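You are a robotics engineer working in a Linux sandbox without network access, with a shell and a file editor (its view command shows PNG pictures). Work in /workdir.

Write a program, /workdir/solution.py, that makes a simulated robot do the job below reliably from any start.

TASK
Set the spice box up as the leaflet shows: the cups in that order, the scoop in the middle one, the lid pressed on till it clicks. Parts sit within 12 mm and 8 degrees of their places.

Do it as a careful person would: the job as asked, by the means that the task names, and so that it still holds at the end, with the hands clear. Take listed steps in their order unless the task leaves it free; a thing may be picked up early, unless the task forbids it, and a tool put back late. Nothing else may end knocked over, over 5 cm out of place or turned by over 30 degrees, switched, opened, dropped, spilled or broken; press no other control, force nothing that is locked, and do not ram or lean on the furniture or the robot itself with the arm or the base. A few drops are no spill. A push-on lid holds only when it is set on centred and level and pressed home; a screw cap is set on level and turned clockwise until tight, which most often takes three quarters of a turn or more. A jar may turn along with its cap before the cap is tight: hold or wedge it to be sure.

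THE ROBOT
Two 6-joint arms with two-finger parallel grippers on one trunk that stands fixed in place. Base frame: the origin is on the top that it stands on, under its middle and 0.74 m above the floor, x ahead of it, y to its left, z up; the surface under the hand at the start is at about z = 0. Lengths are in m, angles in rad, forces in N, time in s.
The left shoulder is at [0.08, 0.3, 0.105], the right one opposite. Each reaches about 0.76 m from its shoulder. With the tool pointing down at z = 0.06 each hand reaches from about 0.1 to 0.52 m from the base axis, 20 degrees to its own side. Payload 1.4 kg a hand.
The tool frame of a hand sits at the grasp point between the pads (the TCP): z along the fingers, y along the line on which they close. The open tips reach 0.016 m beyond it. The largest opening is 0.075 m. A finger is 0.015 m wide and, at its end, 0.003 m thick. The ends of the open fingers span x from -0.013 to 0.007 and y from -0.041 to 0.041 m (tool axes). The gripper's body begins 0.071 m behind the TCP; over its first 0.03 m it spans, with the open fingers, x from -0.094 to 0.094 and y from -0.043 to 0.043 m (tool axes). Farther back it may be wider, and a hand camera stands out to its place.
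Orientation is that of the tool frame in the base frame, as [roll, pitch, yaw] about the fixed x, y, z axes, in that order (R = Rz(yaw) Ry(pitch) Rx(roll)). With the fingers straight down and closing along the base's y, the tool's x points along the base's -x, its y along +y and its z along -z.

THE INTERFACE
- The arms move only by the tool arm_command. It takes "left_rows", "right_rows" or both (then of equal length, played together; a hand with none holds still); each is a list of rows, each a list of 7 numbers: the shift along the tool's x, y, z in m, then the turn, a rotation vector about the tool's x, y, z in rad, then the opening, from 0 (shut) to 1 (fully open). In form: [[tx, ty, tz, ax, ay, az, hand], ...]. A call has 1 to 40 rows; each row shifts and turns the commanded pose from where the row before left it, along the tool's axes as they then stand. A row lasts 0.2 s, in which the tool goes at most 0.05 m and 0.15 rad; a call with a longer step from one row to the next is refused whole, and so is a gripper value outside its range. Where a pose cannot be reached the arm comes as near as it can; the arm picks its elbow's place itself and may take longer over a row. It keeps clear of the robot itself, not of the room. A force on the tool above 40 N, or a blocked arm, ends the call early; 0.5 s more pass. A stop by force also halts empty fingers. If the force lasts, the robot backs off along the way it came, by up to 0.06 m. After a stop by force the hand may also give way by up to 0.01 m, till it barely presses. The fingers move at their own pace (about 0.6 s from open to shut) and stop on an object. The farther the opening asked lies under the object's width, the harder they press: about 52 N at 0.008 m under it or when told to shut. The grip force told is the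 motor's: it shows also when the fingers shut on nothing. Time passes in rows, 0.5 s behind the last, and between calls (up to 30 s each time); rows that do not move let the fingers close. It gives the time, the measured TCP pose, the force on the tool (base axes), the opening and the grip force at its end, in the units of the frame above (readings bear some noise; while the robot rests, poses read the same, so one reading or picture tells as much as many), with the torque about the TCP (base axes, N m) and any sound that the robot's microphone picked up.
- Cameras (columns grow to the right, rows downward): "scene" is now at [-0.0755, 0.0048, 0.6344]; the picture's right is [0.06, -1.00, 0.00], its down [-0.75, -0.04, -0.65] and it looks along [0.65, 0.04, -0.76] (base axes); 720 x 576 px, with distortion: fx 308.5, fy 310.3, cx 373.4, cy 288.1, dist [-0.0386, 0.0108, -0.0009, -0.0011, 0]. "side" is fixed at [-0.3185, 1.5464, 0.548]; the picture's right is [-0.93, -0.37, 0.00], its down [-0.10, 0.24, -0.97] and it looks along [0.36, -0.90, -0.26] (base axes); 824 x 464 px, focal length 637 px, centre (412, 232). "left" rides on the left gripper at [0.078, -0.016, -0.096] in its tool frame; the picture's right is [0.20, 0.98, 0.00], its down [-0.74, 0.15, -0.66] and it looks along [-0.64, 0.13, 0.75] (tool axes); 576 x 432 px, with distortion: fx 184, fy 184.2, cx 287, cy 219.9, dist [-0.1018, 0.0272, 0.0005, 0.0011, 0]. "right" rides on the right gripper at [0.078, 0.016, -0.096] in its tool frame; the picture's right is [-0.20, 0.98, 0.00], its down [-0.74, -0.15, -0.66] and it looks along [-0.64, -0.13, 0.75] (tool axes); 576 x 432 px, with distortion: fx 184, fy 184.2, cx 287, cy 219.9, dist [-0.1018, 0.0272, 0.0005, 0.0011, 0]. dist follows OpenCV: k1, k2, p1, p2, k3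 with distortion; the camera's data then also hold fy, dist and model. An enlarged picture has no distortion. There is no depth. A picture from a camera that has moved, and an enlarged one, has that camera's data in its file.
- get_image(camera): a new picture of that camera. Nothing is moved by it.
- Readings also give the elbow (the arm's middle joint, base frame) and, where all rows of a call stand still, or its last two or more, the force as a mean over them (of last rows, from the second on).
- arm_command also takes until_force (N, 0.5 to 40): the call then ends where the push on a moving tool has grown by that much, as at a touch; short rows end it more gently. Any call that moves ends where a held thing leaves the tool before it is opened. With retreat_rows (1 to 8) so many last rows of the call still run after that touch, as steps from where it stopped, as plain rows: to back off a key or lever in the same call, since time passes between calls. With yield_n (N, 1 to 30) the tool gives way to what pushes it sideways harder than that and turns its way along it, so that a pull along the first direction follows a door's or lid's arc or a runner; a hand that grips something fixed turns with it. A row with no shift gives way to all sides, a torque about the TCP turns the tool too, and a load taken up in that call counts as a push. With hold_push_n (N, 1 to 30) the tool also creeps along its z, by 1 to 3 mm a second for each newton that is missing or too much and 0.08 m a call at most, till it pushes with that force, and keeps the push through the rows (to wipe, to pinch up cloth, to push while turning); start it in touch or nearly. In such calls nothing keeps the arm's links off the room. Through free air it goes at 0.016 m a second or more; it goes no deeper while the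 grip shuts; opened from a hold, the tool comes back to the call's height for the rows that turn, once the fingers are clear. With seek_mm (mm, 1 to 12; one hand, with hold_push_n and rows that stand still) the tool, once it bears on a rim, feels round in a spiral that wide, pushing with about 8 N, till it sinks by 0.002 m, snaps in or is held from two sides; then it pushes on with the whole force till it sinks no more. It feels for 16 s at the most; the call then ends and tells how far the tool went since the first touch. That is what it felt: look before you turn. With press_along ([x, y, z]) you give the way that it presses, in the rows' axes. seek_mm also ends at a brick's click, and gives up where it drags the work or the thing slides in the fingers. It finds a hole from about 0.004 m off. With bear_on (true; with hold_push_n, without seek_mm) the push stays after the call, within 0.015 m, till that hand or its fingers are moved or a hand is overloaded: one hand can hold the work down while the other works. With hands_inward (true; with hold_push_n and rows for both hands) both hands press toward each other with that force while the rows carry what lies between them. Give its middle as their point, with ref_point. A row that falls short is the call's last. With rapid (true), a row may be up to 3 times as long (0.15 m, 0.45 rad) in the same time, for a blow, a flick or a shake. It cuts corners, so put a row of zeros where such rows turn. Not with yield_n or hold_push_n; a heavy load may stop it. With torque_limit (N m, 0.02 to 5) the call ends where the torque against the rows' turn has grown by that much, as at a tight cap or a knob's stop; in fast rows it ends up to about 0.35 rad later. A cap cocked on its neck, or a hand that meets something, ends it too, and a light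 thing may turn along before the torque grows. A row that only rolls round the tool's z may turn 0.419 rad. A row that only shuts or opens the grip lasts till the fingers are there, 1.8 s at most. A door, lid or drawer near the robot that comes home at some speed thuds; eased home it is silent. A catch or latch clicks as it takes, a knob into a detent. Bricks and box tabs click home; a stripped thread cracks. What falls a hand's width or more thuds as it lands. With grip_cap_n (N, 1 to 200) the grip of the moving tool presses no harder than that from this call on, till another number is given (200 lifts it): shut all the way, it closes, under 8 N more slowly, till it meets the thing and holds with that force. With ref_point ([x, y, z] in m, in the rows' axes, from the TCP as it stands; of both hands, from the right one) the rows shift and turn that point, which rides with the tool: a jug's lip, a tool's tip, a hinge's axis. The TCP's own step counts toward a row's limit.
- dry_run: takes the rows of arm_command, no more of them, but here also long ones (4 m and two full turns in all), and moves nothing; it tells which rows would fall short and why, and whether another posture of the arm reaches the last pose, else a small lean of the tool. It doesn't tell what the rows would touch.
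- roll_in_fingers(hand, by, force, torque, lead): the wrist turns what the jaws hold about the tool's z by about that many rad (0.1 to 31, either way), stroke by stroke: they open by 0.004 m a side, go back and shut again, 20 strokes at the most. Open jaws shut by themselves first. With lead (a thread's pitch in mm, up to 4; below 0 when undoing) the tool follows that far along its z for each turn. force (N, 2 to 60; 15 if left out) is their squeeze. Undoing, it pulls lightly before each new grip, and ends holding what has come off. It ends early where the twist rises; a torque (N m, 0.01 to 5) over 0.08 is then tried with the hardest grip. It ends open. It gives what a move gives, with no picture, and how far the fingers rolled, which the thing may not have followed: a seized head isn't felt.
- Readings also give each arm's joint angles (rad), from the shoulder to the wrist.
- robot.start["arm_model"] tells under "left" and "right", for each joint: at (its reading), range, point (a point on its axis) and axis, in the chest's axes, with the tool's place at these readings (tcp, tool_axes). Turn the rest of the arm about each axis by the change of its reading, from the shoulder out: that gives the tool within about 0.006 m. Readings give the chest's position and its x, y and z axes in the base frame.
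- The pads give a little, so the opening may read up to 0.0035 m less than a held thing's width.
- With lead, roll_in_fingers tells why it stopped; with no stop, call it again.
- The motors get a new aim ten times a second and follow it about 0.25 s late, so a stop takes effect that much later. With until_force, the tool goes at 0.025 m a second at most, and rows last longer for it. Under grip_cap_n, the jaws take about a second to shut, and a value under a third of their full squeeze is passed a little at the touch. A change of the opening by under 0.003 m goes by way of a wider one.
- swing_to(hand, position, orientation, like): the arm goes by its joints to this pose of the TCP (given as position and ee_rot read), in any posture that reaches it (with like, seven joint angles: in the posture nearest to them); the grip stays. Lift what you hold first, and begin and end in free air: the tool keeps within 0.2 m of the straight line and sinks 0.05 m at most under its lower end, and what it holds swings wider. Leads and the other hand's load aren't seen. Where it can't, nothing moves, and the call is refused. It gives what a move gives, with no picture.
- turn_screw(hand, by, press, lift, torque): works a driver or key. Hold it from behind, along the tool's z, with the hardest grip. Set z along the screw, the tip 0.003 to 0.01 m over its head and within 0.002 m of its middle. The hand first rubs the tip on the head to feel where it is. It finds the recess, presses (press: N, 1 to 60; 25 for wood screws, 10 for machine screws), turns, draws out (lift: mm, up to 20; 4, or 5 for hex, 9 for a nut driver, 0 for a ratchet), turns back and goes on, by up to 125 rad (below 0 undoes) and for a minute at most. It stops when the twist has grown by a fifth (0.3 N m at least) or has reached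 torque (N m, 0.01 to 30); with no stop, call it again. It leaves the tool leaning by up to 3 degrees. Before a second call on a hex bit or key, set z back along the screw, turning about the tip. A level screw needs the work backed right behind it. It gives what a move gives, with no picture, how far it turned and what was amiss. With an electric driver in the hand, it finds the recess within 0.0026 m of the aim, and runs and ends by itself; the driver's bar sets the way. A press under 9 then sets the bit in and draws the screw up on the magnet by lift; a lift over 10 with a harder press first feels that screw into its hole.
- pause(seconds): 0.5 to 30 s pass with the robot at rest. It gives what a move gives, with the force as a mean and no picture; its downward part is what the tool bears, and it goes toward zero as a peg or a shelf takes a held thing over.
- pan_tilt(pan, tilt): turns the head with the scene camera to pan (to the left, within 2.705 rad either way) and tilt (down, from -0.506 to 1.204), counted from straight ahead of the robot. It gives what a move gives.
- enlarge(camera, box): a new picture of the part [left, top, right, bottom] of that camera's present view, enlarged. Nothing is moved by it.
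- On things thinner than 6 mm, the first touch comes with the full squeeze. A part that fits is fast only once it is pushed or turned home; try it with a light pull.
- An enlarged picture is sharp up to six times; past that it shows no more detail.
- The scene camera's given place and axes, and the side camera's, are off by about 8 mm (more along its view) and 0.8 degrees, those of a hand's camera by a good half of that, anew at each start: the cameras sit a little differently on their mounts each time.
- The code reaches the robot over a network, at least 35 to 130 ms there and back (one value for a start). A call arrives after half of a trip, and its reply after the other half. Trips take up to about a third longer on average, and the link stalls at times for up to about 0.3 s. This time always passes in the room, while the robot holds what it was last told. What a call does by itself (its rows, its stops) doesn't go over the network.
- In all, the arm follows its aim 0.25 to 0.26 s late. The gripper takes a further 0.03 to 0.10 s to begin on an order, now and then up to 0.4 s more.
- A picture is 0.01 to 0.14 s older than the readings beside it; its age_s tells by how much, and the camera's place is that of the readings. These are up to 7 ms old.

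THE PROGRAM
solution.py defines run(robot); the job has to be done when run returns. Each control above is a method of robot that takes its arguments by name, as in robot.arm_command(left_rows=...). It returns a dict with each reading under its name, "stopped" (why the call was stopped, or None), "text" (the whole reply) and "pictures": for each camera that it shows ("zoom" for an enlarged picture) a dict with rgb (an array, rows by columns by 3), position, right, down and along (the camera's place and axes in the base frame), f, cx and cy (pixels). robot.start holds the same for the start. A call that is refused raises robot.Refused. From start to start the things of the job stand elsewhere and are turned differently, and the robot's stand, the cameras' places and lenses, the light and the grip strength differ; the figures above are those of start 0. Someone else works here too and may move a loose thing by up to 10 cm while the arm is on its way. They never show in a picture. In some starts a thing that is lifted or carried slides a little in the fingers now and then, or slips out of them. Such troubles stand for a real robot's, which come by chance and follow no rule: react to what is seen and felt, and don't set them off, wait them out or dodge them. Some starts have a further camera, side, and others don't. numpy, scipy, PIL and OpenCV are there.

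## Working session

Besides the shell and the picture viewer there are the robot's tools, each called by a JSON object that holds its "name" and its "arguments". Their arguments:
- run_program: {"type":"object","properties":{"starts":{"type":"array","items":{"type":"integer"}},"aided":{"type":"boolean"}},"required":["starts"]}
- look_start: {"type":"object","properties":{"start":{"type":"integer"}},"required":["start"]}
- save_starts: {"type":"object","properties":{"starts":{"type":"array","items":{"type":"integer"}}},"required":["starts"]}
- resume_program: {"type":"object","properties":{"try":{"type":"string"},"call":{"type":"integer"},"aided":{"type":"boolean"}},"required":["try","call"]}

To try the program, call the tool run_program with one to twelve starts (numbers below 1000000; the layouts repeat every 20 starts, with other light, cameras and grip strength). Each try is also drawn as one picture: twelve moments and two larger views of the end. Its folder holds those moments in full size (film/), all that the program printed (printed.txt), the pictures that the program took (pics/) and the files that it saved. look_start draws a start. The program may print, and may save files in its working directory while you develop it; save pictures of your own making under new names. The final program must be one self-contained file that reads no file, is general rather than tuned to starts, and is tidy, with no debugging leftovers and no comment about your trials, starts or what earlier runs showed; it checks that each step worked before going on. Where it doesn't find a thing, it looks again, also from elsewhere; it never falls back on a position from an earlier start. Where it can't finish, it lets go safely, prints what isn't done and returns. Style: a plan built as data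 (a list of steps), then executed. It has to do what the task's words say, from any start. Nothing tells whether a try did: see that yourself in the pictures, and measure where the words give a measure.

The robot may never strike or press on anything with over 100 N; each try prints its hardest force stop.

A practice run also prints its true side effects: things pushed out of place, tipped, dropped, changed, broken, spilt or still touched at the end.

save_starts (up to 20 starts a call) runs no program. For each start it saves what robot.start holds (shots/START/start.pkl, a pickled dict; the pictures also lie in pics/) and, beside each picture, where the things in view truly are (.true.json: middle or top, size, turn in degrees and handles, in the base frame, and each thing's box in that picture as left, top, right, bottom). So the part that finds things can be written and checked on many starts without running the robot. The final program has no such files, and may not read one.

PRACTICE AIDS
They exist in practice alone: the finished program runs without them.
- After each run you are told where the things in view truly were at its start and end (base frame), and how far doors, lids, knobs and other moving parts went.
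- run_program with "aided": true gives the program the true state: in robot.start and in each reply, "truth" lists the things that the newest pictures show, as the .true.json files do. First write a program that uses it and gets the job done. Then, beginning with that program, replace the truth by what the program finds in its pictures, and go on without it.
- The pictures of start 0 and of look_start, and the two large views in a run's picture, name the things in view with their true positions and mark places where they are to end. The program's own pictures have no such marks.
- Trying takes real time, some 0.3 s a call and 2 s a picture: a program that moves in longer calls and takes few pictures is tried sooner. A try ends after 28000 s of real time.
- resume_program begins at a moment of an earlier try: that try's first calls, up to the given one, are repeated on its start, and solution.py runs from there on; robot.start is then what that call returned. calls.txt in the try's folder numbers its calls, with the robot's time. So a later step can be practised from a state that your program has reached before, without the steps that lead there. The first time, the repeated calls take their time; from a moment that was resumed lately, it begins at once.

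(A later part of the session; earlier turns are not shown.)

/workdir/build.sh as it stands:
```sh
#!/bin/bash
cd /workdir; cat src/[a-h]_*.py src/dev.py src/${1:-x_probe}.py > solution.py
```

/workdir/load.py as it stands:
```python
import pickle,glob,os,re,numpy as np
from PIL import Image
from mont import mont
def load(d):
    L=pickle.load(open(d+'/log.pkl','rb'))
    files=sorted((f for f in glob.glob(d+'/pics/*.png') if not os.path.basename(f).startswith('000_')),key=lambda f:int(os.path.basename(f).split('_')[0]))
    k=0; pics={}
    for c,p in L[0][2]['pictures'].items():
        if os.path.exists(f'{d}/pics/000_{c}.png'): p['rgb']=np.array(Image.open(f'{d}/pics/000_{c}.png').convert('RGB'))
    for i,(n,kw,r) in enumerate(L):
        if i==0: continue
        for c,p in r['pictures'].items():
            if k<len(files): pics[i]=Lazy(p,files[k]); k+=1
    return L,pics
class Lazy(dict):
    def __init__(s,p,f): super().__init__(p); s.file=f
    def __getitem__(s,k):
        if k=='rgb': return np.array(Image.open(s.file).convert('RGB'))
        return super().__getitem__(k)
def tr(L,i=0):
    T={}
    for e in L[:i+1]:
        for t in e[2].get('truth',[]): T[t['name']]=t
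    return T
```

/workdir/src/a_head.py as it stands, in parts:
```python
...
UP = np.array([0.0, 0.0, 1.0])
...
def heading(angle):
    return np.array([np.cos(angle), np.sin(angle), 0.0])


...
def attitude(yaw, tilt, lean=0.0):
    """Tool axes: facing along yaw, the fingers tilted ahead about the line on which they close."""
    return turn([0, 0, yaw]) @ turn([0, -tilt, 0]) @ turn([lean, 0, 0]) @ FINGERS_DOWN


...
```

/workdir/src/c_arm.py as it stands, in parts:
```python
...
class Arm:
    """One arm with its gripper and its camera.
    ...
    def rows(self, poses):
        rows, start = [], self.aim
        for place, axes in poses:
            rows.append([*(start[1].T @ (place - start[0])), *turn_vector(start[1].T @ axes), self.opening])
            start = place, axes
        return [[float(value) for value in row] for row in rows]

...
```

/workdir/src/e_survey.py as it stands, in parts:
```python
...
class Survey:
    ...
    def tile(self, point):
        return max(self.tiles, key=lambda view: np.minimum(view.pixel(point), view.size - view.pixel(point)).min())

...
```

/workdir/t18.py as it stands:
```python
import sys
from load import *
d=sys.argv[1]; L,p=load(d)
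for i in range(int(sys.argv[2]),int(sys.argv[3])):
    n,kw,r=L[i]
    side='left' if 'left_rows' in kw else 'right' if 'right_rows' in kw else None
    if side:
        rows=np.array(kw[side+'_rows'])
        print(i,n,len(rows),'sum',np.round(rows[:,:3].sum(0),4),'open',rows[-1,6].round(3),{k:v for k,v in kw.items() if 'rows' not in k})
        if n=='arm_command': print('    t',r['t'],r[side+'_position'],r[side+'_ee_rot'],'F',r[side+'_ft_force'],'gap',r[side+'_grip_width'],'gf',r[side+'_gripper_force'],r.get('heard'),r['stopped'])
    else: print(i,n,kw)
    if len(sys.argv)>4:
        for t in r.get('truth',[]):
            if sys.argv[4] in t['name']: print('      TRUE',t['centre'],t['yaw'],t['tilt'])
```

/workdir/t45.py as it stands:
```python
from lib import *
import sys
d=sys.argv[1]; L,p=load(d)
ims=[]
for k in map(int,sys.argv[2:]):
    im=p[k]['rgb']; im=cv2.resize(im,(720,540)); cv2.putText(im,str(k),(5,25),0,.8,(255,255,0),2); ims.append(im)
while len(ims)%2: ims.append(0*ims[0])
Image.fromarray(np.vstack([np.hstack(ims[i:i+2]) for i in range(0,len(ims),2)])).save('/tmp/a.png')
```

View /workdir/runs/034_start27/film.png

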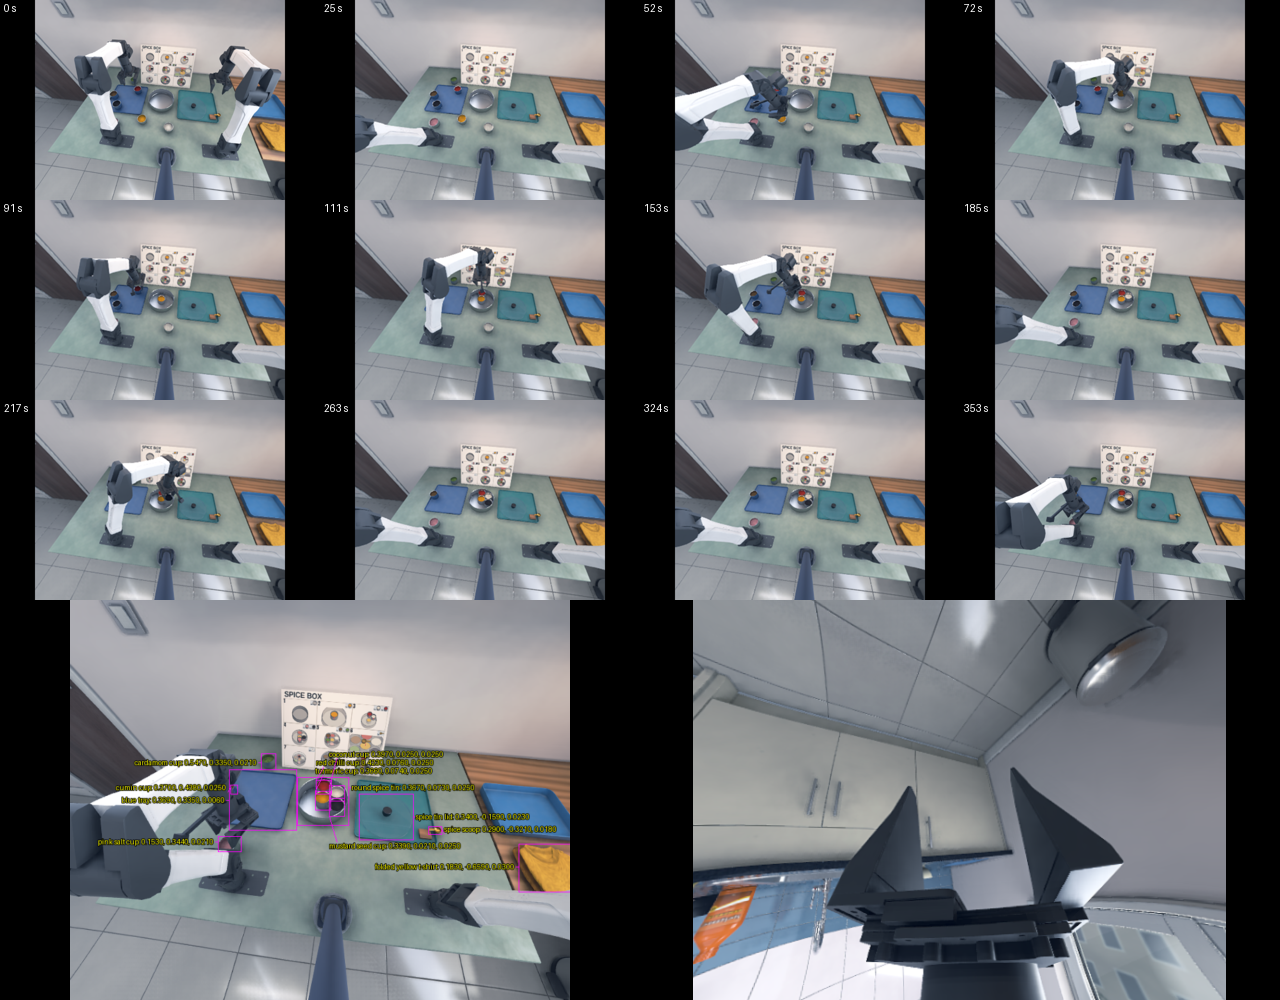

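```bash
cd /workdir; cat > src/x_zone.py <<'E'
def run(robot):
    arm = Arm(robot, "left"); other = Arm(robot, "right")
    arm.opening = 0.96
    out = []
    az = 0.3
    radii = np.arange(0.23, 0.064, -0.005)
    for z in (0.03, 0.06, 0.09, 0.12):
        for tilt in np.radians([-38, -30, -22, -15, -8, 0, 8, 14, 20, 30]):
            for roll in np.radians(np.arange(-120, 121, 15)):
                axes = attitude(az + roll, tilt)
                poses = [(arm.foot + 0.26 * heading(az) + 0.12 * UP, attitude(az + roll / 2, 0.2)), (arm.foot + 0.26 * heading(az) + z * UP, axes)]
                poses += [(arm.foot + r * heading(az) + z * UP, axes) for r in radii]
                try:
                    rep = robot.dry_run(left_rows=arm.rows(poses)).get("left hand would fall short", "")
                except robot.Refused as e:
                    rep = "REFUSED " + str(e)
                out.append((z, tilt, roll, rep))
    _pickle.dump((out, radii, robot.start["arm_model"]), open("zone.pkl", "wb"))
E
./build.sh x_zone; rm -f log.txt
```

```text
(no output)
```

{"name": "run_program", "arguments": {"starts": [7], "aided": true}}

```text
start 7: the program ran to its end; ended at 50 s after 680 calls; force stops 0; side effects: none; picture: runs/035_start7/film.png
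truly, at the start (base frame, m): round spice tin middle [0.367, 0.073, 0.025], turned -95.0 degrees; turmeric cup middle [0.197, 0.176, 0.021], turned 115.0 degrees; red chilli cup middle [0.44, 0.27, 0.025], turned -176.0 degrees; coconut cup middle [0.162, 0.003, 0.021], turned -47.0 degrees; mustard seed cup middle [0.286, 0.379, 0.025], turned -90.0 degrees; pink salt cup middle [0.153, 0.344, 0.021], turned 13.0 degrees; cardamom cup middle [0.547, 0.335, 0.021], turned 153.0 degrees; cumin cup middle [0.37, 0.438, 0.025], turned 15.0 degrees; spice scoop middle [0.29, -0.321, 0.018], turned 93.0 degrees; spice tin lid middle [0.34, -0.159, 0.023], turned -94.0 degrees; blue tray middle [0.369, 0.335, 0.006], turned -90.0 degrees; teal tray middle [0.369, -0.19, 0.006], turned -91.0 degrees; leaflet middle [0.633, 0.064, 0.133], turned -91.0 degrees; blue basket middle [0.414, -0.688, 0.018], turned 0.0 degrees; folded yellow t-shirt middle [0.187, -0.655, 0.01], turned -91.0 degrees; folded yellow t-shirt middle [0.183, -0.659, 0.03], turned -89.0 degrees
truly, at the end (base frame, m): round spice tin middle [0.367, 0.073, 0.025], turned -95.0 degrees; turmeric cup middle [0.197, 0.176, 0.021], turned 115.0 degrees; red chilli cup middle [0.44, 0.27, 0.025], turned -176.0 degrees; coconut cup middle [0.162, 0.003, 0.021], turned -47.0 degrees; mustard seed cup middle [0.286, 0.379, 0.025], turned -90.0 degrees; pink salt cup middle [0.153, 0.344, 0.021], turned 13.0 degrees; cardamom cup middle [0.547, 0.335, 0.021], turned 153.0 degrees; cumin cup middle [0.37, 0.438, 0.025], turned 15.0 degrees; spice scoop middle [0.29, -0.321, 0.018], turned 93.0 degrees; spice tin lid middle [0.34, -0.159, 0.023], turned -94.0 degrees; blue tray middle [0.369, 0.335, 0.006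], turned -90.0 degrees; teal tray middle [0.369, -0.19, 0.006], turned -91.0 degrees; leaflet middle [0.633, 0.064, 0.133], turned -91.0 degrees; blue basket middle [0.414, -0.688, 0.018], turned 0.0 degrees; folded yellow t-shirt middle [0.187, -0.655, 0.01], turned -91.0 degrees; folded yellow t-shirt middle [0.183, -0.659, 0.03], turned -89.0 degrees
```

```bash
cd /workdir; ./build.sh; cat > t60.py <<'E'
import pickle,re,numpy as np
out,radii,_=pickle.load(open('runs/035_start7/zone.pkl','rb'))
T={}
for z,tilt,roll,rep in out:
    rows=[int(x) for x in re.findall(r'\d+',rep.split('(')[0])]
    rows=[r for r in rows if r>2]
    body='body' in rep
    T[z,round(np.degrees(tilt)),round(np.degrees(roll))]=(round(radii[min(rows)-3]*1000+5) if rows else 65, body or not rows)
if __name__=='__main__':
  for z in (0.03,.06,.09,.12):
    print('z',z,'roll',*['%4d'%r for r in range(-120,121,15)])
    for t in [-38,-30,-22,-15,-8,0,8,14,20,30]:
        print('   tilt %4d'%t,*['%3d%s'%(T[z,t,r][0],' ' if T[z,t,r][1] else '*') for r in range(-120,121,15)])
  print(out[100][3])
E
python t60.py
```

```text
z 0.03 roll -120 -105  -90  -75  -60  -45  -30  -15    0   15   30   45   60   75   90  105  120
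   tilt  -38 130  120  115   95   95   95   90   90*  85*  75*  80   85   95  105  125  145  165 
   tilt  -30 135  125  120  105  100  105  105  105  100   85   80   85   95  105  125  145  170 
   tilt  -22 140  130  125  115  100  115  120  120  115   95   80   85   95  110  125  145  170 
   tilt  -15 145  130  125  120  100  120  135  135  130  105   85   85  100  120  130  145  165 
   tilt   -8 150  135  130  125  115  120  145  150  145  115   85   90  110  125  130  135  150 
   tilt    0 150  135  130  130  120  115  155  160  160  130   85  100  120  130  130  135  150 
   tilt    8 150  135  130  130  125  125  165  175  180  145   95  110  125  135  135  135  150 
   tilt   14 235* 135  130  135  130  130  170  190  190  160  115  120  130  135  135  135  235*
   tilt   20 235* 135  130  135  135  125  180  200  200  170  120  125  135  135  130  135  235*
   tilt   30 235* 220* 130  135  135  130  175  205  205  185  120  130  140  135  130  220* 235*
z 0.06 roll -120 -105  -90  -75  -60  -45  -30  -15    0   15   30   45   60   75   90  105  120
   tilt  -38 145  130  120  105   90   90  235* 235* 235* 235* 235*  85   95  105  120  145  170 
   tilt  -30 150  130  120  110   95   95   95   95   90*  75   75   85   95  110  125  140  165 
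   tilt  -22 150  130  125  115  100   95  100  105  100   75   75   85  100  115  125  135  150 
   tilt  -15 150  135  125  120  105  100  110  115  110   85   75   90  105  120  125  135  150 
   tilt   -8 150  135  125  125  110  105  125  130  125  100   80   95  110  125  130  135  150 
   tilt    0 150  130  125  125  120  110  140  150  145  110   85  100  120  125  130  130  150 
   tilt    8 145  130  130  130  125  110  150  165  165  125   90  110  125  130  130  130  140 
   tilt   14 235* 130  130  135  130  115  160  175  180  135  100  115  125  135  130  125  235*
   tilt   20 235* 125  130  135  135  120  165  190  190  155  105  120  130  135  130  125  235*
   tilt   30 235* 220* 125  135  140  135  180  210  210  175  115  130  135  135  125  220* 235*
z 0.09 roll -120 -105  -90  -75  -60  -45  -30  -15    0   15   30   45   60   75   90  105  120
   tilt  -38 150  125  120  105  100  235* 235* 235* 235* 235* 235* 235* 105  105  115  125  150 
   tilt  -30 150  125  115  105  100  100  235* 235* 235* 235* 235* 100  105  105  115  125  150 
   tilt  -22 150  120  115  105  100   95   90   95   85   70   85   95  105  110  115  125  150 
   tilt  -15 145  120  115  110  105   95   90  100   95   70   85   95  105  110  115  125  145 
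   tilt   -8 140  120  115  110  105   95   95  105  105   70   85  100  110  115  115  125  140 
   tilt    0 130  120  115  115  110  100  100  115  110   70   85  100  110  115  115  120  135 
   tilt    8 125  120  115  120  115  105  120  135  135   75   90  100  115  120  120  120  125 
   tilt   14 235* 120  120  120  115  105  135  155  155   75   90  100  115  120  120  120  235*
   tilt   20 235* 115  120  120  120  105  145  170  170   75   90  105  115  120  120  115  235*
   tilt   30 235* 220* 120  125  125  115  160  195  195  150   95  110  125  120  115  220* 235*
z 0.12 roll -120 -105  -90  -75  -60  -45  -30  -15    0   15   30   45   60   75   90  105  120
   tilt  -38 145  120* 125* 155* 235* 235* 235* 235* 235* 235* 235* 235* 235* 155* 125* 120* 145 
   tilt  -30 135  115  115* 120* 235* 235* 235* 235* 235* 235* 235* 235* 235* 120* 115* 115  140 
   tilt  -22 130  110* 105* 100* 105* 110* 235* 235* 235* 235* 235* 110* 105* 105  105* 110* 130 
   tilt  -15 120  110  105  100  105  100   90   85*  80*  85*  90  100  105  105  105  110  120 
   tilt   -8 115  105  105  105  105  100   90   80   75   75   90  100  105  110  105  110  115 
   tilt    0 115* 110  105  105  105   95   85   85   80   70   85   95  105  110  110  110  115*
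   tilt    8 130* 110* 110  110  105   95   85   95   95   70   85   95  105  110  110  110* 130*
   tilt   14 235* 125* 110  110  105   95   80  100  105   65   80   90  100  110  110  125* 235*
   tilt   20 235* 150* 120* 110  100   90   80  110  120   65   75   90  100  105  120* 150* 235*
   tilt   30 235* 220* 150* 120* 100*  90   75* 165  165   65   75*  90* 100* 120* 150* 220* 235*
row 23, 24, 25, 26, 27, 28, 29, 30, 31, 32, 33, 34, 35, 36 (row 23: the arm would meet the robot's body; short by 0.007 m and 0.0 rad; no clear posture reaches the last pose from here)
```

```bash
cd /workdir; cat > t61.py <<'E'
from lib import *
from t60 import T
from scipy.optimize import least_squares
keys=[k for k,v in T.items() if v[1] and abs(k[2])<=105 and -22<=k[1]<=30]
A=np.array([attitude(np.radians(k[2]),np.radians(k[1])) for k in keys]); Z=np.array([k[0] for k in keys]); R=np.array([T[k][0] for k in keys])/1000-.0025
rs=np.arange(.23,.0599,-.001)
def margin(p,r):
    H,s=p[:2]; balls=[p[2:6]]
    for q in p[6:].reshape(-1,4): balls+=[q,q*[1,-1,1,1]]
    B=np.array(balls); c=np.einsum('kij,bj->kbi',A,B[:,:3]); c[...,2]+=Z[:,None]
    x=c[...,0,None]+r[:,None,:]-s
    d=np.sqrt(x**2+c[...,1,None]**2+np.maximum(c[...,2,None]-H,0)**2)-B[:,3,None]
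    return d.min(1)
def rmin(p):
    m=margin(p,np.tile(rs,(len(R),1)))<0
    return np.where(m.any(1),rs[m.argmax(1)],.0625)
def res(p):
    m=margin(p,R[:,None]+np.arange(0,.08,.01))
    return np.r_[np.where(R<.064,np.minimum(m[:,0],0),m[:,0]),np.minimum(m[:,1:],0).min(1)]
for p0 in ([.13,0,.09,-.016,-.1,.06,0,.06,-.07,.06],[.13,0,.09,-.016,-.1,.06,0,.06,-.07,.06,0,.04,-.02,.05]):
    f=least_squares(res,p0,loss='soft_l1',f_scale=.003); print(f.x, np.percentile(res(f.x)[:len(R)],[0,2,10,50,90,98,100])*1000, np.percentile(rmin(f.x)-R,[0,2,10,50,90,98,100])*1000)
E
python t61.py
```

```text
[ 0.0962  0.0008  0.0902 -0.02   -0.0814  0.0726 -0.0093  0.037  -0.0352  0.0897] [-14.8596 -10.0385  -7.4336   0.13     9.5979  19.0953  28.4768] [-40.5  -30.76 -12.5   -0.5    8.5   13.02  68.5 ]
[ 0.1054  0.0197  0.0822 -0.0189 -0.0839  0.0605 -0.0065  0.0472 -0.0542  0.0637  0.0002  0.034   0.0037  0.0545] [-10.449   -8.5401  -4.5657   0.2938   6.4608  16.0515  26.865 ] [-55.   -31.02  -9.5   -0.5    5.5   11.5   62.5 ]
```

```bash
cd /workdir; grep -A12 "TAKE scoop" runs/024_start10/log.txt | cut -c1-220 | head -30; python t18.py runs/034_start30 268 274 scoop | cut -c1-220; python t45.py runs/034_start30 264 266 268 270
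```

```text
[255 468s] TAKE scoop right cost 11.0 tilt 14 yaw 300 Grip(cost=1, point=(0, 0, 0), depth=0.006, facing=np.float64(2.356194490192345), slide=0, width=0.024, opening=0.032)
[257 506s]   sight scoop 0.9346878 [-3.66  4.02  6.42] [-24.41  -1.28] z 20.4 true [-6  2  3] y165/165 t25/26
[259 511s]   sight scoop 0.85267913 [ 0.83 -0.73  0.8 ] [-24.33  -1.7 ] z 21.2 true [-6  1  4] y165/165 t25/26
[261 516s]   sight scoop 0.87912005 [-0.55 -0.38 -0.11] [-24.25  -1.76] z 21.1 true [-6  1  4] y165/165 t25/26
[263 522s]   down scoop short 0.775 [-1.15  1.19  0.78]
[265 524s]     held scoop 0.36177456 gap 23.0 [-0.71 -3.06 -3.37] [ 1.04  9.28 -9.92] true [-8 -1  6] y156/160 t20/26
[266 528s] REST scoop [ 0.37 -0.04  0.01] -150.0 -15.0
[268 537s]     held scoop 0.31162384 gap 23.0 [-9.21 -1.6   0.31] [ -0.46  -0.68 -26.73] true [11 -5  4] y-176/-154 t10/25
[270 544s] STOPPED stopped in row 4 (right hand): the force on the tool changed by as much as was asked; the commanded pose now lies on the row's line, as far along as the tool got
[271 546s] STOPPED stopped in row 2 (right hand): the force on the tool changed by as much as was asked; the commanded pose now lies on the row's line, as far along as the tool got
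[271 546s]   touch at -1.82 [-2.3 -2.3 -0.5] [ 3  0 -7] y-150/-159
[273 549s] TAKE scoop right cost 0.6 tilt 20 yaw 30 Grip(cost=0, point=(0.02, 0, 0), depth=0.006, facing=3.141592653589793, slide=0, width=0.0075, opening=0.016)
[275 552s]   sight scoop 0.96843493 [-0.41  1.53  2.15] [ 0.22 -0.4 ] z 16.1 true [3 2 0] y-158/-159
[277 557s]   sight scoop 0.9023266 [ 0.18  0.54 -0.08] [ 0.25 -0.26] z 16.1 true [3 3 0] y-158/-159
[279 559s]   sight scoop 0.8826228 [ 0.09 -0.11 -0.5 ] [ 0.13 -0.25] z 15.6 true [3 2 0] y-158/-159
[281 564s]   down scoop short 0.458 [-0.3   0.03  0.46]
[283 566s]     held scoop 0.43397048 gap 7.3 [-1.5  -1.05 -0.55] [-0.75  1.02 -0.92] true [4 3 0] y-159/-158
[284 569s] DELIVER scoop cost 0.6 yaw 91
[286 573s]   sight tin 3.01 [-1.55  2.05 -1.57] [0.09 0.22] 1.098
[287 573s]     held scoop 0.39481938 gap 7.3 [-0.45 -0.82 -1.64] [-0.93  0.66  0.1 ] true [ 0  3 -1] y-89/-89
[289 582s]     held scoop 0.4115571 gap 7.3 [-0.38 -0.8  -1.73] [-0.8   0.63  0.12] true [1 3 0] y-89/-89 t1/2
[290 582s]     track 2.76 [0.35 0.47 0.36] [-0.38 -0.02] 0.929
[290 582s]   line scoop [-1.56  0.73  9.48] slant 0.622 true [-2 10 23] tilt 2 yaw -89
[292 586s]     held scoop 0.36758313 gap 7.3 [-0.07 -0.79 -2.  ] [-1.27  1.4   0.29] true [ 1  3 -1] y-89/-89
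268 enlarge {'camera': 'right', 'box': [204, 68, 369, 192]}
      TRUE [0.251, -0.606, 0.011] 165.0 26
269 arm_command 11 sum [ 0.0212 -0.0062  0.071 ] open 0.667 {}
    t 566.4 [0.241, -0.5948, 0.0437] [3.112, 0.327, 2.888] F [-1.2, -0.7, 0.3] gap 0.0499 gf 0.0 None None
      TRUE [0.251, -0.606, 0.011] 165.0 26
270 enlarge {'camera': 'right', 'box': [226, 142, 360, 242]}
      TRUE [0.251, -0.606, 0.011] 165.0 26
271 arm_command 1 sum [0. 0. 0.] open 0.213 {}
    t 570.9 [0.2406, -0.5953, 0.0423] [3.112, 0.326, 2.883] F [-0.2, 0.1, -1.2] gap 0.0158 gf 0.0 None None
      TRUE [0.251, -0.606, 0.011] 165.0 26
272 arm_command 5 sum [0.0056 0.0003 0.0211] open 0.213 {'until_force': 12}
    t 572.6 [0.2436, -0.5941, 0.0259] [3.117, 0.319, 2.89] F [-0.4, 1.3, 3.8] gap 0.0158 gf 0.0 None stopped in row 4 (right hand): the force on the tool changed by as much as was asked; the commanded pose now lies on th
      TRUE [0.251, -0.606, 0.011] 165.0 26
273 arm_command 4 sum [ 0.0029 -0.0011  0.0047] open 0.213 {'until_force': 12}
    t 574.0 [0.2425, -0.5941, 0.0249] [3.117, 0.323, 2.889] F [-0.1, -1.1, 12.8] gap 0.0158 gf 0.0 None None
      TRUE [0.251, -0.606, 0.011] 165.0 26
```

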